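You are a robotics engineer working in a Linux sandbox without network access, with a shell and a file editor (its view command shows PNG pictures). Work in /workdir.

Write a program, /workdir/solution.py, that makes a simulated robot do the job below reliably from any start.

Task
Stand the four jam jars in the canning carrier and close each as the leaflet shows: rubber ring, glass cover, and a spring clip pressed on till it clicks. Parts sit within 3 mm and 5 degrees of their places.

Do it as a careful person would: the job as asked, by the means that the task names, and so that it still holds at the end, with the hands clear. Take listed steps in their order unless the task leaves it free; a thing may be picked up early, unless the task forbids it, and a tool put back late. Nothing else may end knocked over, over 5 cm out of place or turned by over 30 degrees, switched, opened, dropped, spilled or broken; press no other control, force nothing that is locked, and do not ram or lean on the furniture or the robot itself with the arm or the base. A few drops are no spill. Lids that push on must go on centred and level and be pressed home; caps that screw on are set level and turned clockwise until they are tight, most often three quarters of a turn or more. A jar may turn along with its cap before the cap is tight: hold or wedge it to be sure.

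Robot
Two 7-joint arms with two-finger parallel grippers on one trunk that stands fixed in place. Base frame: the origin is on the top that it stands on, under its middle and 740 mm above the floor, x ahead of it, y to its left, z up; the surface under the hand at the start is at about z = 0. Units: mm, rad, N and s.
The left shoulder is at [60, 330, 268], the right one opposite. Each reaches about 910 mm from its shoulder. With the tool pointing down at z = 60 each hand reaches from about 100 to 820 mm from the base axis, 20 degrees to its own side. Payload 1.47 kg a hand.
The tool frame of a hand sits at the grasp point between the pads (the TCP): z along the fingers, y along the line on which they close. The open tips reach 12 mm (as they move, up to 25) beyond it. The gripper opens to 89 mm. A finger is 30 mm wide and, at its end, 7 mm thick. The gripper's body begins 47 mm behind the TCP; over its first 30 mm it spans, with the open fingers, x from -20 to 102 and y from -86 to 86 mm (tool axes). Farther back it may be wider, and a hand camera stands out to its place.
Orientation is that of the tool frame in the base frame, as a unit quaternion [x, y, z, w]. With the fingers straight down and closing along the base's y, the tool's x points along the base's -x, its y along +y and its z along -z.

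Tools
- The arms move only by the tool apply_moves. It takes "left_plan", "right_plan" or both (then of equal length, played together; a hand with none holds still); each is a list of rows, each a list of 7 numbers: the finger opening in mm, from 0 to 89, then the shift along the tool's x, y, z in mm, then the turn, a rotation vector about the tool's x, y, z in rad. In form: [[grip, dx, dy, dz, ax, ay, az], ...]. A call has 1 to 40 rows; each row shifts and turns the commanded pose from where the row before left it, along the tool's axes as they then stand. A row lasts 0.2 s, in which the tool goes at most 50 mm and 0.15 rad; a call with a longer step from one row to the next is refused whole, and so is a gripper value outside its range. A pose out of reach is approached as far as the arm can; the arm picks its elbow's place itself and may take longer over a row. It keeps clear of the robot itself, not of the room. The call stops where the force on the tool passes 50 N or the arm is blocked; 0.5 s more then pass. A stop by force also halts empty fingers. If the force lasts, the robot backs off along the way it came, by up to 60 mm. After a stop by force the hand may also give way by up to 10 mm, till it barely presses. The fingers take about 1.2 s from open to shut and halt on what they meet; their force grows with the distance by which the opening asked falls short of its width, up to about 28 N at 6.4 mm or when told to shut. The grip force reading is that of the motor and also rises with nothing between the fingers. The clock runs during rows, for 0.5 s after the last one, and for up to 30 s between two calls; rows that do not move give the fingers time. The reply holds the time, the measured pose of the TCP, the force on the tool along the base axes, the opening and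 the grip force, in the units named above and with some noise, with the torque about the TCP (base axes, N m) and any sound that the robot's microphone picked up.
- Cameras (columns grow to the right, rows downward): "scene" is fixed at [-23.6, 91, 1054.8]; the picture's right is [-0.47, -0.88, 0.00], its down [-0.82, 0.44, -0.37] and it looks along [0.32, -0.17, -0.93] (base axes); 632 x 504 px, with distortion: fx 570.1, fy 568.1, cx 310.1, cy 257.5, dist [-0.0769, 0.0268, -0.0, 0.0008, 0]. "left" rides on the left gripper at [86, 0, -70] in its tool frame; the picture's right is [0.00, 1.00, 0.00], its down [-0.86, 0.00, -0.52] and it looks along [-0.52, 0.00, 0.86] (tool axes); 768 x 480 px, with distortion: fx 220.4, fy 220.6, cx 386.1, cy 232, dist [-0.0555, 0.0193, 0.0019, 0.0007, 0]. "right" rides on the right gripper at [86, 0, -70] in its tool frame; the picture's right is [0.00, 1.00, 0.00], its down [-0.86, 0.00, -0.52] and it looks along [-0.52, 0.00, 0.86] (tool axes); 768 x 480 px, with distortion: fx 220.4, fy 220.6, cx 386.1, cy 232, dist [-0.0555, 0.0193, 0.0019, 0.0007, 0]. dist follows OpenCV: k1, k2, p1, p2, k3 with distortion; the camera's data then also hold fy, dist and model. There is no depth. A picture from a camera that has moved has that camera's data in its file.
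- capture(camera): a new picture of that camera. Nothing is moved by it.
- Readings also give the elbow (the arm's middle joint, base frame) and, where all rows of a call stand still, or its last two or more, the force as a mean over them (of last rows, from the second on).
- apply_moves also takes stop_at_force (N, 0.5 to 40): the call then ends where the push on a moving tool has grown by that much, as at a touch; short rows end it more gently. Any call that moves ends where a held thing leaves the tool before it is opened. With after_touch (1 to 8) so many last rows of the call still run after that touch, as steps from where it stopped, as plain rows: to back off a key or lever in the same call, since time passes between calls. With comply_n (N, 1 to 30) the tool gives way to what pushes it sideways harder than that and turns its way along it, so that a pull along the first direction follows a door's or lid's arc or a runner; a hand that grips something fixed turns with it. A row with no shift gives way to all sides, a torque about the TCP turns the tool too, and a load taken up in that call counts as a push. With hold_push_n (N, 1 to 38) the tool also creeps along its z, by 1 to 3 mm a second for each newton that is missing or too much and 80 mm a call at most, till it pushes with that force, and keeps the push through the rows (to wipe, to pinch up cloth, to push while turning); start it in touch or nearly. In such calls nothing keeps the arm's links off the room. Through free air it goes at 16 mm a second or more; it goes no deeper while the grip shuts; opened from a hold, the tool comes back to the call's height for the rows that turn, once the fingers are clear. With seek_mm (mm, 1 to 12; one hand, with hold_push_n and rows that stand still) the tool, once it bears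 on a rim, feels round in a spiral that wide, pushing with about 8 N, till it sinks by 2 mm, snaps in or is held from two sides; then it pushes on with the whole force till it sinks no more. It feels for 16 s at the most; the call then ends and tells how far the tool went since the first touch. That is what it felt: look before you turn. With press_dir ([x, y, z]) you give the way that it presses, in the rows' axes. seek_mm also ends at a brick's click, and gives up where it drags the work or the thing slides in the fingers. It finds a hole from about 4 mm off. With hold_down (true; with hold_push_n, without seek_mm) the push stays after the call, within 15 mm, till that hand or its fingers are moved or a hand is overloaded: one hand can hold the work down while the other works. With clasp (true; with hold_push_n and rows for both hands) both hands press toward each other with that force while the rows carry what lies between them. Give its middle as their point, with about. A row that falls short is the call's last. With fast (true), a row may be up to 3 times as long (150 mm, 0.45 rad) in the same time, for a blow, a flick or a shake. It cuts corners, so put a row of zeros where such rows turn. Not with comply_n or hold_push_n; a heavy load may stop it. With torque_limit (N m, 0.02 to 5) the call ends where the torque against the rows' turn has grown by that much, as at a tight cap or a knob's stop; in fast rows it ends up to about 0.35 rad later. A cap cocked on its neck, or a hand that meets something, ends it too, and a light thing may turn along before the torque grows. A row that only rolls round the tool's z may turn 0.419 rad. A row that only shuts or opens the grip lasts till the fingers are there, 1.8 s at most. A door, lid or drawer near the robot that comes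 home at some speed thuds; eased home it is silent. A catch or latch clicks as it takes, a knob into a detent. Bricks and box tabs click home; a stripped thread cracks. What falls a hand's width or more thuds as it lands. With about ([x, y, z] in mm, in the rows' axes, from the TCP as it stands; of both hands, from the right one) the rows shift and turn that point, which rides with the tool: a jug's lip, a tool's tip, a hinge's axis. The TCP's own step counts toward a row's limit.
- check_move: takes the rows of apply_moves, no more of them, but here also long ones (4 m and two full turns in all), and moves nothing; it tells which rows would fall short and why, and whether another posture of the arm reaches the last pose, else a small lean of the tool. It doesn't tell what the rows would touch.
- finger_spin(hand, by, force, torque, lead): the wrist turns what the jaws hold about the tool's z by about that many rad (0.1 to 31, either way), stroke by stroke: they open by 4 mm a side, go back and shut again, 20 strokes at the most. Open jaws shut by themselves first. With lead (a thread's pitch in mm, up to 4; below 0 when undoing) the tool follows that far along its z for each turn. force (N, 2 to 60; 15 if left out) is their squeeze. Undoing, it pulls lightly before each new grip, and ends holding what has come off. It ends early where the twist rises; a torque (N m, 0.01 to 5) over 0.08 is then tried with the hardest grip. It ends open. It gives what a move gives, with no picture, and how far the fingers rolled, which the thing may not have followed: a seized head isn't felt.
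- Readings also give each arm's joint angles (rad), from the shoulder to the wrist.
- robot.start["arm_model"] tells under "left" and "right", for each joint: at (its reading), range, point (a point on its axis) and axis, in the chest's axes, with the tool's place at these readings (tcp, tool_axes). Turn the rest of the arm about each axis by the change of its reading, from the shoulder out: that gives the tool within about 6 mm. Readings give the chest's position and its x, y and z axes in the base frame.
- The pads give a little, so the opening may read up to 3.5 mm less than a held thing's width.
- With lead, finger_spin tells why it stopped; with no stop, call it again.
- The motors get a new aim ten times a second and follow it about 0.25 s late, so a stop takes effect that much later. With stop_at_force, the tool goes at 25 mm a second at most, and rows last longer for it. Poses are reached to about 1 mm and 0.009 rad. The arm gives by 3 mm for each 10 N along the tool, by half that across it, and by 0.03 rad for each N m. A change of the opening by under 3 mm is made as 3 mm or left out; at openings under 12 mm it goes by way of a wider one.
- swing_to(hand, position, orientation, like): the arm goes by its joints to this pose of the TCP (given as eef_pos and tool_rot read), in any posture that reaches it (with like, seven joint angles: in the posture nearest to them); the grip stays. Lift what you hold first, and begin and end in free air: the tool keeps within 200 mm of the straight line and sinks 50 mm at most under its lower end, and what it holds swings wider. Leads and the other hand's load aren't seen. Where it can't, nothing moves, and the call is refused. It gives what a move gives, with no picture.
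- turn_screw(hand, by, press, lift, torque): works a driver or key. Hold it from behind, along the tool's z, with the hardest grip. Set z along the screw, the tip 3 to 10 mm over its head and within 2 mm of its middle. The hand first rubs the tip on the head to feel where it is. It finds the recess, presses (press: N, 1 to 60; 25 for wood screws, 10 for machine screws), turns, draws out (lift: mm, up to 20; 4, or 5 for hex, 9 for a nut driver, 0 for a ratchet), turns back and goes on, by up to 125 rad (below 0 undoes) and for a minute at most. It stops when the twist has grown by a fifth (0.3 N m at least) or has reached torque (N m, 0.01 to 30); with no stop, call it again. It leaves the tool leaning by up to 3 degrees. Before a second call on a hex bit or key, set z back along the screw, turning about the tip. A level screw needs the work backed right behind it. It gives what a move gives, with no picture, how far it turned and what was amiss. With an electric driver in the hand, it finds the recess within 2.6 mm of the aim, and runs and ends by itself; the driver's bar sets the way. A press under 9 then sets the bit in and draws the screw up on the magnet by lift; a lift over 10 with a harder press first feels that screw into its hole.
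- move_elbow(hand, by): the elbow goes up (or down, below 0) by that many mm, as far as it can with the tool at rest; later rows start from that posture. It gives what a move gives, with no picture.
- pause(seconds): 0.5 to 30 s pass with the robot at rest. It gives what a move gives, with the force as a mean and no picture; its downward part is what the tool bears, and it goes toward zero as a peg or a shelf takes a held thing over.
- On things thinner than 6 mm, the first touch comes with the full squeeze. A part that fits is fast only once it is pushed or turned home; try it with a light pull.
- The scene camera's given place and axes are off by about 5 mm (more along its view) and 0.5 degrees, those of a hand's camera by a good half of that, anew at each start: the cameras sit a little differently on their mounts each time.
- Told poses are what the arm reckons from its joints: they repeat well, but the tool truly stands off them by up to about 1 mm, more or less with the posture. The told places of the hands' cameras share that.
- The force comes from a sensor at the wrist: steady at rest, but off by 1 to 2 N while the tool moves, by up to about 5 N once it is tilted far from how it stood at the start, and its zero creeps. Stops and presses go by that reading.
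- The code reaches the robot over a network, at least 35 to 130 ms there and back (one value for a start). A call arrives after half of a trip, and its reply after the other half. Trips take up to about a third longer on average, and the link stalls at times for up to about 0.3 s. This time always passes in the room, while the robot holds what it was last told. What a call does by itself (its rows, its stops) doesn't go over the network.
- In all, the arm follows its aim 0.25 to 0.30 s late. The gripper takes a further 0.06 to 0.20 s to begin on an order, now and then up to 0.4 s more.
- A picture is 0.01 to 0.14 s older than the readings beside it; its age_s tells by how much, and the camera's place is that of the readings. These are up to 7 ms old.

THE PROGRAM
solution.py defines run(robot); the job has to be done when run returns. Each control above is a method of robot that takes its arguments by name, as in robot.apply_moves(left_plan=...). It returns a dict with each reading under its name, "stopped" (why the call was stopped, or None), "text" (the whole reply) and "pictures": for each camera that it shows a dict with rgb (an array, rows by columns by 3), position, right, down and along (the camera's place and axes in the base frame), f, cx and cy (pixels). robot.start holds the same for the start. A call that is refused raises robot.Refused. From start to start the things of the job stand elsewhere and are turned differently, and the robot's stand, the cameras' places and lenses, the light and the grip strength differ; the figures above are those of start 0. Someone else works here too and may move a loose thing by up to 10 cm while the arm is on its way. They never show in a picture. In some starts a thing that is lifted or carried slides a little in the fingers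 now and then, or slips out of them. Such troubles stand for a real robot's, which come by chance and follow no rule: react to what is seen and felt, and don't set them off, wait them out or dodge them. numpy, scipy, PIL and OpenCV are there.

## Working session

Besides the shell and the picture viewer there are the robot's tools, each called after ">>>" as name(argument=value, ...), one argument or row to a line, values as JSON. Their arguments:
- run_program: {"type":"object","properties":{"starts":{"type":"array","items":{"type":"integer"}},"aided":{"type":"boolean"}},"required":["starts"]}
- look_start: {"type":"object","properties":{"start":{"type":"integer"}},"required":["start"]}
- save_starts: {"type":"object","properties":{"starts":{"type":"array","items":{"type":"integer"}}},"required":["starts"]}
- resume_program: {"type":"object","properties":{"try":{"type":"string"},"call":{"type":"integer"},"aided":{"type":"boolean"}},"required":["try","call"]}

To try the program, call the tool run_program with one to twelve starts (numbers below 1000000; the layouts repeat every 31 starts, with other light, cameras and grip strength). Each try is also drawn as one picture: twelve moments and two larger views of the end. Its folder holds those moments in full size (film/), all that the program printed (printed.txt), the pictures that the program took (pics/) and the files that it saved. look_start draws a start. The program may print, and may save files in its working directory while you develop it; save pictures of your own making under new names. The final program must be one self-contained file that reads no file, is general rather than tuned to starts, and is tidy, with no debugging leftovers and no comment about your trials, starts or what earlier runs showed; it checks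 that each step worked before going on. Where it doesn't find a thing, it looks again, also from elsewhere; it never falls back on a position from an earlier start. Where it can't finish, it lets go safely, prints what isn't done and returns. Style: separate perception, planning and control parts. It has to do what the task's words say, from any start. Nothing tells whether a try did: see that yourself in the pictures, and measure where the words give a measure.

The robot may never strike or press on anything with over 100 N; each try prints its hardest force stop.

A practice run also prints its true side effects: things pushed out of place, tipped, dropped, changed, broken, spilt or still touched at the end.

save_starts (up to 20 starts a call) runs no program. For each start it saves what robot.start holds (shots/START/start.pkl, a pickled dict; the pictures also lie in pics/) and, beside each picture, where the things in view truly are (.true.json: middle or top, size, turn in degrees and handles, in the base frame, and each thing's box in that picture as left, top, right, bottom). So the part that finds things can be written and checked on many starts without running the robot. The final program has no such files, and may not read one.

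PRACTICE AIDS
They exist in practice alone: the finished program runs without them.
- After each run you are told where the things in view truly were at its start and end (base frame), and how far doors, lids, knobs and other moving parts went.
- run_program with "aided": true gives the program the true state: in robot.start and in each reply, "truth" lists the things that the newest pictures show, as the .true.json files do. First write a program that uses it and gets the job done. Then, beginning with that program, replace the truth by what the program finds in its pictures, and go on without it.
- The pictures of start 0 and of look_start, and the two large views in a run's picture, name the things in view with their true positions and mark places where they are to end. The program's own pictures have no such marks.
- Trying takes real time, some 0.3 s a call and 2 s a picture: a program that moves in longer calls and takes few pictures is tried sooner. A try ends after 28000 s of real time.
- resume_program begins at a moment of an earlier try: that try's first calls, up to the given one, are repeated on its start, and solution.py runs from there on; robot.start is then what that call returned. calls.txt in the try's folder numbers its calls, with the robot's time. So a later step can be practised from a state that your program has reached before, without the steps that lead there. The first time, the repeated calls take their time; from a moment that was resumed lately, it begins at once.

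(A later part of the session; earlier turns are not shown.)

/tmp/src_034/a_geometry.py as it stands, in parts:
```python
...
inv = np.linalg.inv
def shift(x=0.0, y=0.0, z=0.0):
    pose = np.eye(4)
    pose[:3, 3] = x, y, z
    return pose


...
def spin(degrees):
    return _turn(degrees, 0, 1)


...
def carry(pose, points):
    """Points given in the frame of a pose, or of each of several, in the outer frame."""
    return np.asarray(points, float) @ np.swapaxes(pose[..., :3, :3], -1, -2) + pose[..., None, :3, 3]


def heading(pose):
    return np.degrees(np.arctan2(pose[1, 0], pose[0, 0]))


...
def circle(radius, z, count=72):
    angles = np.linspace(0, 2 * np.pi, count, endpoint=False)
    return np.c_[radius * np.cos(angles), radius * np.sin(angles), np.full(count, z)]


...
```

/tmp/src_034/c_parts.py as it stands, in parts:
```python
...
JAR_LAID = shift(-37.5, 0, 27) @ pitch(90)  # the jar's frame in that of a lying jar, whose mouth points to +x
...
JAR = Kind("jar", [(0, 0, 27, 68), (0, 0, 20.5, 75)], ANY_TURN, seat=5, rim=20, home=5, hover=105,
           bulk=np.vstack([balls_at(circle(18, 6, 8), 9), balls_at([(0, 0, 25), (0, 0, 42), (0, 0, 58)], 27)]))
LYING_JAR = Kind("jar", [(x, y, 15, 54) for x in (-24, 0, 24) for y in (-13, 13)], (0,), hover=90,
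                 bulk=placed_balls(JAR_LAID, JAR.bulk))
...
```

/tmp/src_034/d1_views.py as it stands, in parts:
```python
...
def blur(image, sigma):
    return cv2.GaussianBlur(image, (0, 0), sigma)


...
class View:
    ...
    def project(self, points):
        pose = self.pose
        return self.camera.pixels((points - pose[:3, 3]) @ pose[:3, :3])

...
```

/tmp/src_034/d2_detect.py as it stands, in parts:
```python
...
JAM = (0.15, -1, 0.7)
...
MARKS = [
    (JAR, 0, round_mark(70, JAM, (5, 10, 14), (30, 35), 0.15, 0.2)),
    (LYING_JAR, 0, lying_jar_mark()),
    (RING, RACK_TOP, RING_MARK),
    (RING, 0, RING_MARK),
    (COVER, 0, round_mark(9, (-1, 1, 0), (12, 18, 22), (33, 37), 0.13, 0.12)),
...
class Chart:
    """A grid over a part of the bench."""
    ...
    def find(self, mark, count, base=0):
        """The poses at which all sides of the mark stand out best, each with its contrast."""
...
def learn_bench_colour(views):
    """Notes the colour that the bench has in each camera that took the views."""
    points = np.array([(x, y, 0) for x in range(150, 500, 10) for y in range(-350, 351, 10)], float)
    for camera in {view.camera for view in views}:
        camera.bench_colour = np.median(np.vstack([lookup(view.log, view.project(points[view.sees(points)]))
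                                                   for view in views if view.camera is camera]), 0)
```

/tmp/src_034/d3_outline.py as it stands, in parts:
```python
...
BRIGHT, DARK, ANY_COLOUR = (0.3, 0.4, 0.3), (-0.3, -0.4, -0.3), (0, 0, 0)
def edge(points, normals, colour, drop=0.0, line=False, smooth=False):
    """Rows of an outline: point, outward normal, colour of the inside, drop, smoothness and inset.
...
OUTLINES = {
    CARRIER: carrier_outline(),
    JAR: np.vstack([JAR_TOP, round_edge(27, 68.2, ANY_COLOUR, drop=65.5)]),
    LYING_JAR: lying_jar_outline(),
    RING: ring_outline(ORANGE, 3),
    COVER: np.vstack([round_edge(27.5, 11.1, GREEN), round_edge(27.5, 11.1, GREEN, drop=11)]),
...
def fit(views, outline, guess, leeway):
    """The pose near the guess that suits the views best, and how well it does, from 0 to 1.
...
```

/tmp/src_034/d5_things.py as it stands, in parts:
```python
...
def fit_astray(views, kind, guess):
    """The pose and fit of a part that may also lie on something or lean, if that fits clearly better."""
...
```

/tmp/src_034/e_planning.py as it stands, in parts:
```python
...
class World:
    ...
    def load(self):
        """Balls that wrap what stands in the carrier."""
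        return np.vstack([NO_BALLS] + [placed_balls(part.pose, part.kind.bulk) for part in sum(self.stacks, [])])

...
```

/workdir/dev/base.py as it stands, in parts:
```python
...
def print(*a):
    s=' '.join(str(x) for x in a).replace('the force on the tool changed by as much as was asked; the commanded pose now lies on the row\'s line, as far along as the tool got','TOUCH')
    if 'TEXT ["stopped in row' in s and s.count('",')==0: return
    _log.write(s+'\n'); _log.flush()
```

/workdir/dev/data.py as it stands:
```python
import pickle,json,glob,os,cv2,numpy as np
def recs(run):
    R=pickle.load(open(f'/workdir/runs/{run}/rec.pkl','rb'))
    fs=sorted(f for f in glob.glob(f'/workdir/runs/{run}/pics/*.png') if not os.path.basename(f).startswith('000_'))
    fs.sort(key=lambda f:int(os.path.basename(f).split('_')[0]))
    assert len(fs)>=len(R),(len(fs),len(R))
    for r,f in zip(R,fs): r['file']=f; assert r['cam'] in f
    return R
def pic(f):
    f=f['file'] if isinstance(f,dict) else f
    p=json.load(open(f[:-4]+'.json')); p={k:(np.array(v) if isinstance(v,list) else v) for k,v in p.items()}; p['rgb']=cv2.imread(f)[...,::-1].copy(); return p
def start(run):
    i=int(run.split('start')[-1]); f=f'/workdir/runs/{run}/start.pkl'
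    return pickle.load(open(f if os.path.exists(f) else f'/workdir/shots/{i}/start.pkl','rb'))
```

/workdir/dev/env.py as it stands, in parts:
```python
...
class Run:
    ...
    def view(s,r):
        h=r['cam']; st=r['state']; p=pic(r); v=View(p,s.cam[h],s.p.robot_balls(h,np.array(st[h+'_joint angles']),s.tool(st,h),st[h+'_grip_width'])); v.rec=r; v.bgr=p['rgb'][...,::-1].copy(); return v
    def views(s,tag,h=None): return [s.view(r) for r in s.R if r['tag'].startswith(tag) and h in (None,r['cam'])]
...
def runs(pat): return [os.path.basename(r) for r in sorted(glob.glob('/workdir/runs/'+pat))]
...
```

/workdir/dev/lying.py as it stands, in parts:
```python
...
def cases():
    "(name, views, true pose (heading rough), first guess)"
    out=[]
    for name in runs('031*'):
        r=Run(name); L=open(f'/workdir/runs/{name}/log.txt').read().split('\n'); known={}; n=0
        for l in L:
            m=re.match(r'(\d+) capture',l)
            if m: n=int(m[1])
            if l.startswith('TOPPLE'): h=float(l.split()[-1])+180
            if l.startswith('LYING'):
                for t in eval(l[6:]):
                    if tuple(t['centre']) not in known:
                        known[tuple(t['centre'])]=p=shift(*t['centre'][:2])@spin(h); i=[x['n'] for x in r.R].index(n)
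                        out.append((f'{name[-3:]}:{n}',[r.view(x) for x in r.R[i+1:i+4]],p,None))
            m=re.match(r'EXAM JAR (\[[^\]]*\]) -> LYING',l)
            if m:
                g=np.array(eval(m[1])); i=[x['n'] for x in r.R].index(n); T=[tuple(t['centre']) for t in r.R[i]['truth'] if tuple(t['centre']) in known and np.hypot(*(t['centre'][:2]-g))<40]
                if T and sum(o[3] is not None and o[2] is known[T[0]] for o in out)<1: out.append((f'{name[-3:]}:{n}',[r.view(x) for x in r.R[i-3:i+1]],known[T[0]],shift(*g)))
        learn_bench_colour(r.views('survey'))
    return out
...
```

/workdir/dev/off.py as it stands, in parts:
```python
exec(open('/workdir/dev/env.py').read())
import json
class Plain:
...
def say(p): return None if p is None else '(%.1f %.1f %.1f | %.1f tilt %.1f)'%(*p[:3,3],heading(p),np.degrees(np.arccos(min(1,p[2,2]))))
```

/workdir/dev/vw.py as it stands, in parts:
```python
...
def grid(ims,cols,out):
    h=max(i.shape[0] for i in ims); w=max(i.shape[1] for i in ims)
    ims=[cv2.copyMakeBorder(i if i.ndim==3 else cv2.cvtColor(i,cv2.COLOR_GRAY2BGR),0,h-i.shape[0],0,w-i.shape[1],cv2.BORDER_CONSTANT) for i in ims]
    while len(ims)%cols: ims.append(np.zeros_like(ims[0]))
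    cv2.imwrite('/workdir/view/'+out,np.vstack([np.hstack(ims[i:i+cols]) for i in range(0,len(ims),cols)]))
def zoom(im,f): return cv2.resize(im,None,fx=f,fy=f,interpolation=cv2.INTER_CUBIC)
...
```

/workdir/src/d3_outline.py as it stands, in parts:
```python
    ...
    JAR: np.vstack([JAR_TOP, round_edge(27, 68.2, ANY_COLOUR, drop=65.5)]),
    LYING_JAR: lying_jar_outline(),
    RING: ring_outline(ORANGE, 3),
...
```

View /workdir/view/a.png

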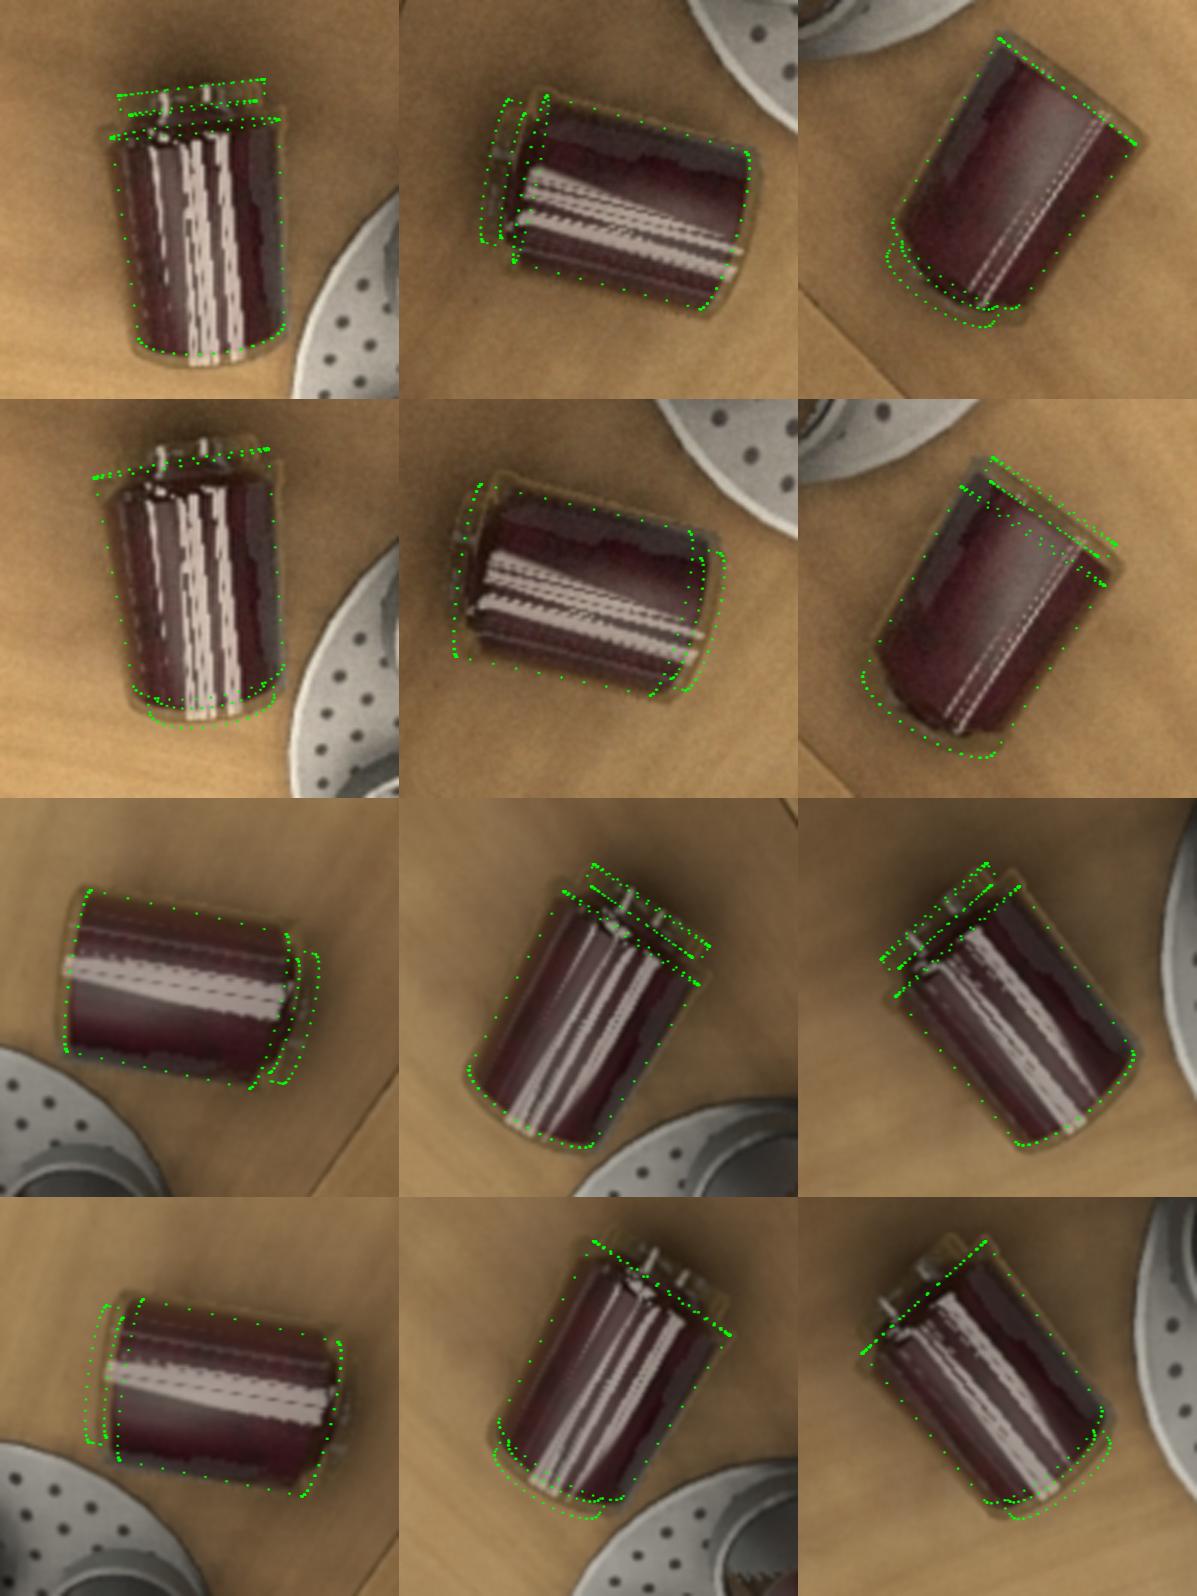

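```bash
cd /workdir && cat > dev/lying2.py <<'EOF'
exec(open('/workdir/dev/lying.py').read().replace("exec(open('/workdir/dev/env.py').read())","exec(open('/workdir/dev/off.py').read())"))
def all_cases():
    "(name, views, true pose)"
    C=[(n,V,p) for n,V,p,g in cases()]
    for name in runs('033*'):
        r=Run(name); learn_bench_colour(r.views('survey')); N=pickle.load(open(f'/workdir/runs/{name}/notes.pkl','rb')); seen={}
        for n in N:
            if n['kind']=='LYING_JAR' and n['nv']>=3 and n['leeway'][0]==15 and n['truth'] and n['truth']['tilt']>45:
                if n['rec'] not in seen or n['score']>seen[n['rec']]['score']: seen[n['rec']]=n
        for k,n in seen.items():
            C.append((f'33_{name[-3:]}:{k}',[r.view(x) for x in r.R[k-n['nv']+1:k+1]],shift(*n['truth']['centre'][:2])@spin(heading(n['pose']))))
    r=Plain('034_start206',[(53,57,60),(69,73,77)],(270,-207,0))
    C+=[('206:%d'%ns[0],[r.V(n) for n in ns],shift(304,-63)@spin(17)) for ns in [(402,405,408),(497,500,503)]]
    return C
EOF
cat > /tmp/t24.py <<'EOF'
exec(open('/workdir/dev/lying2.py').read())
C=all_cases(); print(len(C),[c[0] for c in C]); ims=[]
for name,V,p in C[::5]+C[-1:]:
    for v in V[-2:]:
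        c=tuple(map(float,v.project(carry(p,[(0,0,27)]))[0])); L=v.log-v.camera.bench_colour
        for im in (v.bgr,np.clip(L@np.float32(JAM)*300+40,0,255).astype(np.uint8),np.clip(L@np.float32((0,-1,0))*120+40,0,255).astype(np.uint8)):
            ims.append(zoom(cv2.getRectSubPix(im,(132,132),c),2))
grid(ims,6,'a.png')
EOF
python3 /tmp/t24.py
```

```text
cal (array([ 271.42, -209.19]), np.float64(5.2))
cal (array([ 270.67, -208.53]), np.float64(4.9))
38 ['170:92', '170:129', '170:166', '170:229', '170:248', '170:264', '171:92', '171:127', '171:165', '171:237', '171:253', '171:271', '172:92', '172:127', '172:163', '172:229', '172:245', '172:261', '173:91', '173:180', '33_170:62', '33_170:65', '33_170:68', '33_171:63', '33_171:66', '33_171:69', '33_172:62', '33_172:65', '33_172:68', '33_174:68', '33_174:71', '33_174:74', '33_174:124', '33_175:65', '33_175:68', '33_175:71', '206:402', '206:497']
```

View /workdir/view/a.png

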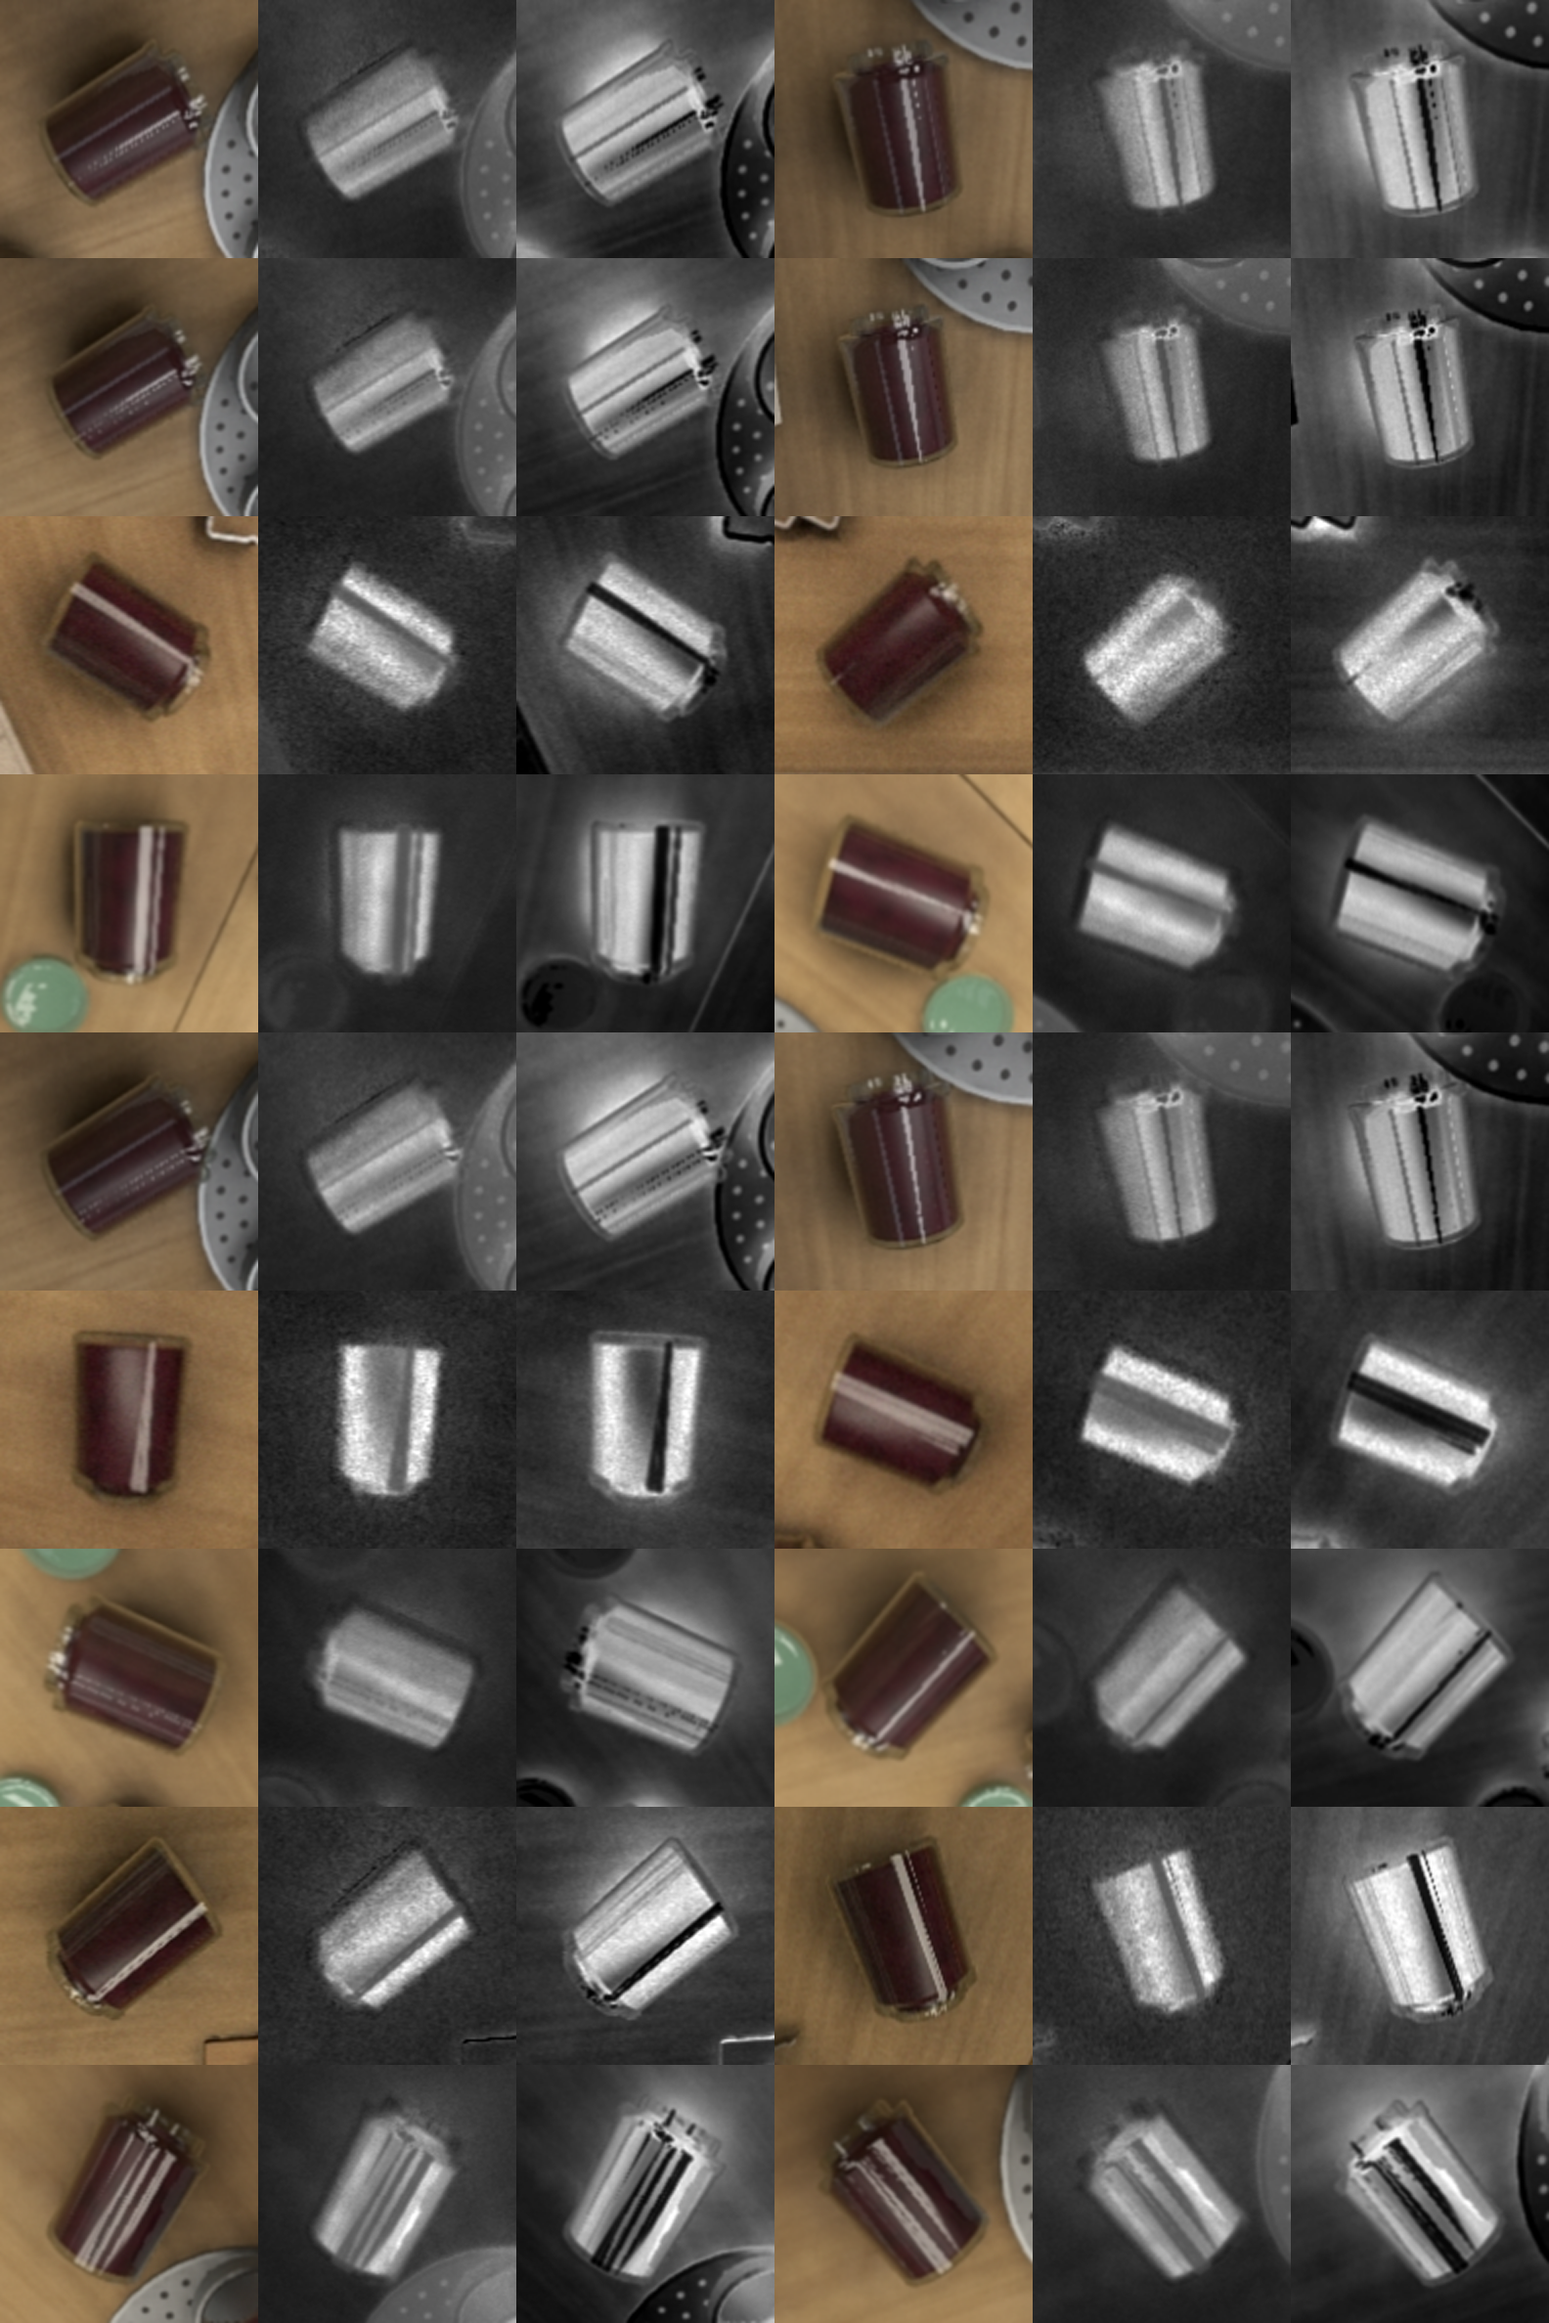

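```bash
cd /workdir && cat > /tmp/t25.py <<'EOF'
exec(open('/workdir/dev/lying2.py').read())
C=all_cases()
def shape(rims): return carry(JAR_LAID,np.vstack([circle(r,z,36) for r,z in rims]))
def margin(V,p,S,colour=JAM,frac=0.5):
    sc=np.zeros((2,17))
    for v in V:
        hue=blur(v.log@np.float32(colour),0.7)
        def mask(q):
            m=np.zeros(hue.shape,np.uint8)
            cv2.fillConvexPoly(m,cv2.convexHull(np.int32(16*v.project(carry(q,S))+0.5)),255,cv2.LINE_AA,4); return m
        m=mask(p)>127
        inside=np.median(hue[m]); outside=np.median(hue[(cv2.dilate(m.astype(np.uint8),np.ones((25,25)))>0)&~m])
        ev=np.clip((hue-outside)/(inside-outside),0,1)-frac
        for i,t in enumerate((0,180)):
            for j,d in enumerate(np.arange(-8,9)):
                k=mask(p@spin(t)@shift(d)); sc[i,j]+=(ev*k).sum()/255/m.sum()/len(V)
    return 1000*(sc[0].max()-sc[1].max()),sc[0].argmax()-8
P=[(n,V,fit(V,OUTLINES[LYING_JAR],p,(4,4,0,0,0,25))[0]) for n,V,p in C]
for rims,col,fr in [([(24.2,3.8),(24.2,64),(18,69.3)],JAM,0.5),([(24.2,3.8),(24.2,63),(17,69.3)],JAM,0.5),([(24.2,3.8),(24.2,62),(16,69.3)],JAM,0.5),([(24.2,3.8),(24.2,62),(16,69.3)],JAM,0.4),([(24.2,3.8),(24.2,61),(14,70)],JAM,0.4),([(24.2,3.8),(24.2,61),(14,70)],JAM,0.3)]:
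    out=np.array([margin(V,p,shape(rims),col,fr) for n,V,p in P]); print(rims,fr,'\n',out[:,0].round(1),out[:,1].astype(int),flush=True)
EOF
time python3 /tmp/t25.py
```

```text
cal (array([ 271.42, -209.19]), np.float64(5.2))
cal (array([ 270.67, -208.53]), np.float64(4.9))
[(24.2, 3.8), (24.2, 64), (18, 69.3)] 0.5 
 [ 2.   3.   1.5  8.4  0.5 -0.4  8.   7.  -1.5  6.   7.1  6.7  9.5  7.4  1.9  8.3  6.7  2.   nan  7.   2.1  5.5  8.9  5.6  5.7  8.9  2.6  1.9 10.   8.7  1.8  8.5 12.1
  8.4  1.8  6.5  7.3  2.8] [ 0  0  0  0  0  0  0  4  1  4  0  0  0  0  0  0  0  0 -8  0  0  0  0  0  4  0  0  0  0  1  0  0  0  0  0  0  0  1]
[(24.2, 3.8), (24.2, 63), (17, 69.3)] 0.5 
 [ 2.8  3.9  2.9  9.6  1.9  0.7  9.6  8.1 -0.2  6.9  8.5  8.7 11.6  9.1  4.1 10.2  7.5  3.6  nan  8.5  3.5  6.9 10.7  6.5  7.3 10.7  4.4  4.1 11.8 10.5  3.3 10.4 13.7
  9.8  2.9  8.2  9.8  5.8] [ 0  0  0  0  0  0  0  4  1  4  0  0  0  0  0  1  0  0 -8  0  0  0  0  0  4  0  0  0  0  1  0  0  0  0  0  0  0  1]
[(24.2, 3.8), (24.2, 62), (16, 69.3)] 0.5 
 [ 4.1  5.4  4.7 10.9  3.3  1.2 11.4  9.1  1.6  7.6  9.9 10.4 13.4 10.8  6.  11.8  8.1  5.4  nan  9.9  4.6  8.1 12.1  7.4  8.7 12.8  6.3  5.9 13.7 12.1  5.  12.2 14.1
 11.3  4.3 10.1 12.6  9.1] [ 0  0  0  1  0  1  1  4  1  4  0  1  0  0  0  1  0  0 -8  0  0  0  1  0  4  1  0  0  1  1  0  1  1  0  0  0  0  1]
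[(24.2, 3.8), (24.2, 62), (16, 69.3)] 0.4 
 [ 5.   5.4  5.6  8.3  4.7  2.9  9.   6.8  4.7  5.4  8.4  8.9 11.1  8.5  7.9  9.2  5.7  7.2  nan  8.3  5.3  7.2  9.5  6.1  6.2 10.1  6.6  7.7 10.9  9.8  5.7  9.8 10.7
  8.7  4.3  8.7 12.9 11.7] [ 0  0  0  0  0  1  0  4  1  4  0  0  0  0  0  1  0  0 -8  0  0  0  0  0  4  0  0  0  0  1  0  0  1  0  0  0  0  1]
[(24.2, 3.8), (24.2, 61), (14, 70)] 0.4 
 [ 6.8  7.2  8.5 11.   7.1  4.2 12.4  9.2  7.6  6.7 10.8 12.  14.7 10.9 10.7 12.3  7.2 10.1  nan 10.6  7.   9.8 12.7  8.   8.5 14.   8.6 10.4 14.9 12.3  8.5 13.8 12.2
 11.   6.4 11.5 17.4 15.7] [ 0  0  0  1  0  1  1  4  1  4  0  0  0  0  0  1  0  0 -8  0  0  0  1  0  4  1  0  0  1  1  0  1  1  1  0  0  0  1]
[(24.2, 3.8), (24.2, 61), (14, 70)] 0.3 
 [ 7.8  7.4  9.6  7.8  8.7  6.1  9.5  6.6 11.2  4.1  9.  10.2 11.9  7.8 12.9  9.4  4.2 12.3  nan  8.7  7.9  8.7  9.5  6.4  5.6 11.   8.9 12.4 11.4  9.3  9.3 10.8  8.
  7.8  6.4 10.  17.7 18.7] [ 0  0  0  1  0  1  0  4  1  4  0  0  0  0  0  1  0  0 -8  0  1  0  0  0  4  0  0  0  1  1  0  1  1  0  0  0  0  1]
numpy/_core/fromnumeric.py:3860: RuntimeWarning: Mean of empty slice.
  return _methods._mean(a, axis=axis, dtype=dtype,
numpy/_core/_methods.py:144: RuntimeWarning: invalid value encountered in divide
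  ret = ret.dtype.type(ret / rcount)

real	0m47.065s
user	0m44.457s
sys	0m2.752s
```

```bash
cd /workdir && cat /tmp/t8.py; cat dev/t_id2.py; grep -h "EXAM JAR\|EXAM LYING_JAR" runs/02[89]*/log.txt runs/03[013]*/log.txt | awk '{print $2,$6}' | sort | uniq -c
```

```text
exec(open('/workdir/dev/lying.py').read())
out=[]
for name in runs('031*'):
    r=Run(name); learn_bench_colour(r.views('survey'))
C=cases()
def ident(views, part):
    guesses = [(part.kind, part.pose)]
    chart = Chart(views, part.middle - 70, part.middle + 70)
    guesses += [(kind, turned_aright(views, kind, pose)) for kind, base, mark in MARKS
                    if kind.name == part.kind.name for pose, _ in chart.find(mark, 1, base)]
    guesses += [(kind, pose @ spin(180)) for kind, pose in guesses if kind is LYING_JAR]
    return [(kind, *fit_astray(views, kind, guess)) for kind, guess in guesses]
for name,V,p,g in C[0:12:2]+C[5:6]+C[12:18:2]:
    t=time.time()
    F=ident(V,Thing(JAR,g if g is not None else shift(*p[:2,3])@shift(8,6)))
    F.sort(key=lambda f:-f[2]); k,q,s=next((f for f in F if f[2]>CLEAR_FIT[f[0]]),(None,p,0))
    print(name,len(V),[('L' if k is LYING_JAR else 'J',round(s,2)) for k,q,s in F],'L' if k is LYING_JAR else 'J',(inv(p)@q)[:3,3],round(wrap(heading(q)-heading(p))),round(time.time()-t,1),flush=True)
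exec(open('/workdir/dev/env.py').read())
KN=lambda k:[n for n in ('JAR','RING','COVER','CLIP','LYING_CLIP','CARRIER','UPTURNED_COVER','UPTURNED_CLIP') if globals()[n] is k][0]
for run in runs('022*'):
    N=pickle.load(open(f'/workdir/runs/{run}/notes.pkl','rb')); r=None
    for n in N:
        if n['what']=='wide' and n['leeway'][2]==14 and n['nv']>1:
            if r is None: r=Run(run); learn_bench_colour(r.views('survey')[:12])
            V=[r.view(x) for x in r.R[n['rec']-n['nv']+1:n['rec']+1]]
            part=Thing(globals()[n['kind']],shift(z=-3)@n['guess']); f=identify(V,part); t=n['truth']
            print(run,r.R[n['rec']]['n'],n['kind'],part.pose[:3,3].round(),'->',f and (KN(f[0]),_c.round(1) if (_c:=Thing(*f).middle) is not None else 0,f[1][2,3].round(1),round(heading(f[1])),round(lean(f[1]))),t and (t['centre'],t['tilt']),flush=True)
      2 JAR JAR
     13 JAR LYING_JAR
      4 JAR nothing
     21 LYING_JAR LYING_JAR
     37 LYING_JAR nothing
```

```bash
cd /workdir && cat > /tmp/t26.py <<'EOF'
exec(open('/workdir/dev/lying2.py').read())
C=[c for c in all_cases() if c[0]!='173:91']
# phantoms and standing jars
PH=[]; ST=[]
for name in runs('03[13]*'):
    r=Run(name); learn_bench_colour(r.views('survey')); L=open(f'/workdir/runs/{name}/log.txt').read().split('\n'); n=0; seen=set()
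    for l in L:
        m=re.match(r'(\d+) capture',l)
        if m: n=int(m[1])
        m=re.match(r'EXAM (?:LYING_)?JAR (\[[^\]]*\]) -> (nothing|JAR)',l)
        if m:
            g=np.array(eval(m[1])); i=[x['n'] for x in r.R].index(n); key=tuple((g//30).astype(int))
            if key in seen or any('jar' in t['name'] and np.hypot(*(t['centre'][:2]-g))<40 for t in r.R[i]['truth'] or []) and m[2]=='nothing': continue
            seen.add(key); (PH if m[2]=='nothing' else ST).append((f'{name}:{n}',[r.view(x) for x in r.R[i-2:i+1]],shift(*g)))
r=Plain('034_start206',[(53,57,60),(69,73,77)],(270,-207,0))
ST.append(('206',[r.V(n) for n in (310,315,318,321)],shift(70,-148)))
print(len(PH),len(ST))
def outline(colour,corners,walls):
    def rim(radius, z, slope=0):
        normals = circle(np.cos(np.radians(slope)), np.sin(np.radians(slope)), 36)
        return edge(circle(radius, z, 36), normals, colour, smooth=True)
    o=np.vstack([rim(24.2,z) for z in walls]+[rim(r,z,s) for r,z,a,b in corners for s in range(a,b+1,10)])
    return np.c_[carry(JAR_LAID, o[:, :3]), o[:, 3:6] @ JAR_LAID[:3, :3].T, o[:, 6:]]
co=[(24.2,3.8,-90,-10),(24.2,63,10,40),(17,69.3,50,90)]
var={'old':OUTLINES[LYING_JAR],'jam':outline(JAM,co,range(6,63,3)),'mix':outline((-0.1,-0.9,0.4),co,range(6,63,3)),'dark':outline(DARK,co,range(6,63,3))}
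for k,O in var.items():
    out=[]
    for name,V,p in C:
        q,s=fit(V,O,p@shift(2,-2),(8,8,0,0,0,25)); out.append((s,*np.abs((inv(q)@p)[:2,3])))
    out=np.array(out); print(k,'true',np.sort(out[:,0])[[0,1,2,3,18,-1]].round(2),'err',np.sort(out[:,1])[-6:].round(1),np.sort(out[:,2])[-4:].round(1),flush=True)
    for G in (PH,ST):
        sc=[]
        for name,V,g in G:
            ch=Chart(V,g[:2,3]-70,g[:2,3]+70); F=[p for p,_ in ch.find(MARKS[1][2],1,0)]
            if F: q,s=fit(V,O,F[0],(8,8,0,0,0,45)); sc.append(fit(V,O,q,(8,8,0,0,0,20))[1])
        print('   other',np.sort(sc)[-8:].round(2),flush=True)
print('standing on lying',np.sort([fit_astray(V,JAR,shift(*p[:2,3]))[1] for n,V,p in C]).round(2))
print('standing on standing',[round(fit_astray(V,JAR,g)[1],2) for n,V,g in ST])
EOF
time python3 /tmp/t26.py
```

```text
cal (array([ 271.42, -209.19]), np.float64(5.2))
cal (array([ 270.67, -208.53]), np.float64(4.9))
cal (array([ 271.42, -209.19]), np.float64(5.2))
cal (array([ 270.67, -208.53]), np.float64(4.9))
36 3
old true [0.23 0.24 0.26 0.28 0.33 0.41] err [1.4 1.6 1.7 2.9 3.  3.2] [0.9 1.  1.2 1.2]
   other []
   other [0.15 0.18]
jam true [0.16 0.18 0.18 0.19 0.21 0.26] err [1.3 1.3 1.5 1.7 1.8 1.8] [1.1 1.2 1.3 1.5]
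   other []
   other [0.08 0.1 ]
mix true [0.31 0.31 0.31 0.31 0.36 0.4 ] err [1.3 1.3 1.4 1.7 1.7 1.7] [1.1 1.2 1.3 1.4]
   other []
   other [0.13 0.15]
dark true [0.36 0.36 0.36 0.37 0.41 0.49] err [1.7 1.7 1.8 2.9 3.  3.1] [1.1 1.3 1.3 1.4]
   other []
   other [0.16 0.18]
standing on lying [0.17 0.22 0.23 0.24 0.25 0.25 0.25 0.26 0.26 0.26 0.26 0.26 0.27 0.27 0.27 0.27 0.27 0.27 0.27 0.27 0.28 0.28 0.28 0.28 0.28 0.28 0.28 0.28 0.28 0.29 0.29 0.29 0.29
 0.29 0.31 0.31 0.32]
standing on standing [0.17, 0.49, 0.45]
real	2m55.640s
user	2m44.865s
sys	0m11.805s
```

```bash
cd /workdir && grep -n capture runs/034_start206/calls.txt | sed -n '113,126p' | tr '\n' ' '; echo; ls runs/034_start206/pics/*_[lr]*.png | xargs -n1 basename | sort -n | grep -n "^4[23]" | tr '\n' ' '; N=$(grep capture runs/034_start206/calls.txt | awk 'NR==113{print $1}'); echo; awk -v n=$N '$1>=n-8 && $1<n+40' runs/034_start206/calls.txt | tr '\n' ';'
```

```text
452:452 723.5 s capture 455:455 731.0 s capture 458:458 734.4 s capture 461:461 737.9 s capture 465:465 775.0 s capture 468:468 778.4 s capture 471:471 781.8 s capture 476:476 802.3 s capture 478:478 804.9 s capture 480:480 808.0 s capture 483:483 811.8 s capture 487:487 817.9 s capture 496:496 831.0 s capture 504:504 842.5 s capture 
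95:421_right.png 96:427_right.png 97:429_right.png 98:431_right.png 99:438_right.png 
444 715.6 s swing_to;445 716.6 s apply_moves;446 716.6 s capture;447 719.0 s swing_to;448 720.0 s apply_moves;449 720.1 s capture;450 722.5 s swing_to;451 723.4 s apply_moves;452 723.5 s capture;453 730.0 s swing_to;454 731.0 s apply_moves;455 731.0 s capture;456 733.4 s swing_to;457 734.4 s apply_moves;458 734.4 s capture;459 736.8 s swing_to;460 737.8 s apply_moves;461 737.9 s capture;462 770.1 s swing_to;463 773.1 s swing_to;464 774.9 s apply_moves;465 775.0 s capture;466 777.3 s swing_to;467 778.3 s apply_moves;468 778.4 s capture;469 780.7 s swing_to;470 781.7 s apply_moves;471 781.8 s capture;472 797.3 s apply_moves;473 799.3 s swing_to;474 801.3 s swing_to;475 802.3 s apply_moves;476 802.3 s capture;477 804.8 s apply_moves;478 804.9 s capture;479 807.9 s apply_moves;480 808.0 s capture;481 809.9 s apply_moves;482 811.7 s apply_moves;483 811.8 s capture;484 814.5 s swing_to;485 816.8 s swing_to;486 817.8 s apply_moves;487 817.9 s capture;488 823.2 s apply_moves;489 824.0 s apply_moves;490 824.8 s apply_moves;491 825.5 s apply_moves;
```

```bash
cd /workdir && N=$(grep capture runs/034_start206/calls.txt | awk 'NR==94{print $1}'); awk -v n=$N '$1>=n-2 && $1<n+14' runs/034_start206/calls.txt | tr '\n' ';'; cat > /tmp/t27.py <<'EOF'
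exec(open('/workdir/dev/off.py').read())
r=Plain('034_start206',[(53,57,60),(69,73,77)],(270,-207,0)); ims=[]
g=shift(304.7,-63.8)@spin(17.4)
for n in (427,429,431):
    v=r.V(n,78); print(n,say(v.tool),say(inv(g)@v.tool)); ims.append(v.bgr)
ims.append(r.V(438).bgr)
grid(ims,2,'a.png')
EOF
python3 /tmp/t27.py
```

```text
385 638.5 s swing_to;386 639.4 s apply_moves;387 639.5 s capture;388 642.3 s apply_moves;389 642.4 s capture;390 645.1 s apply_moves;391 645.2 s capture;392 646.9 s apply_moves;393 648.5 s apply_moves;394 650.7 s apply_moves;395 652.0 s apply_moves;396 656.1 s swing_to;397 657.1 s apply_moves;398 657.2 s capture;399 659.5 s swing_to;400 661.2 s apply_moves;cal (array([ 271.42, -209.19]), np.float64(5.2))
cal (array([ 270.67, -208.53]), np.float64(4.9))
427 (303.3 -63.9 132.1 | 19.9 tilt 179.8) (-1.4 0.4 132.1 | 2.5 tilt 179.8)
429 (302.0 -63.4 87.7 | 20.4 tilt 179.7) (-2.4 1.2 87.7 | 3.0 tilt 179.7)
431 (301.9 -62.1 42.4 | 29.1 tilt 179.7) (-2.1 2.5 42.4 | 11.7 tilt 179.7)
```

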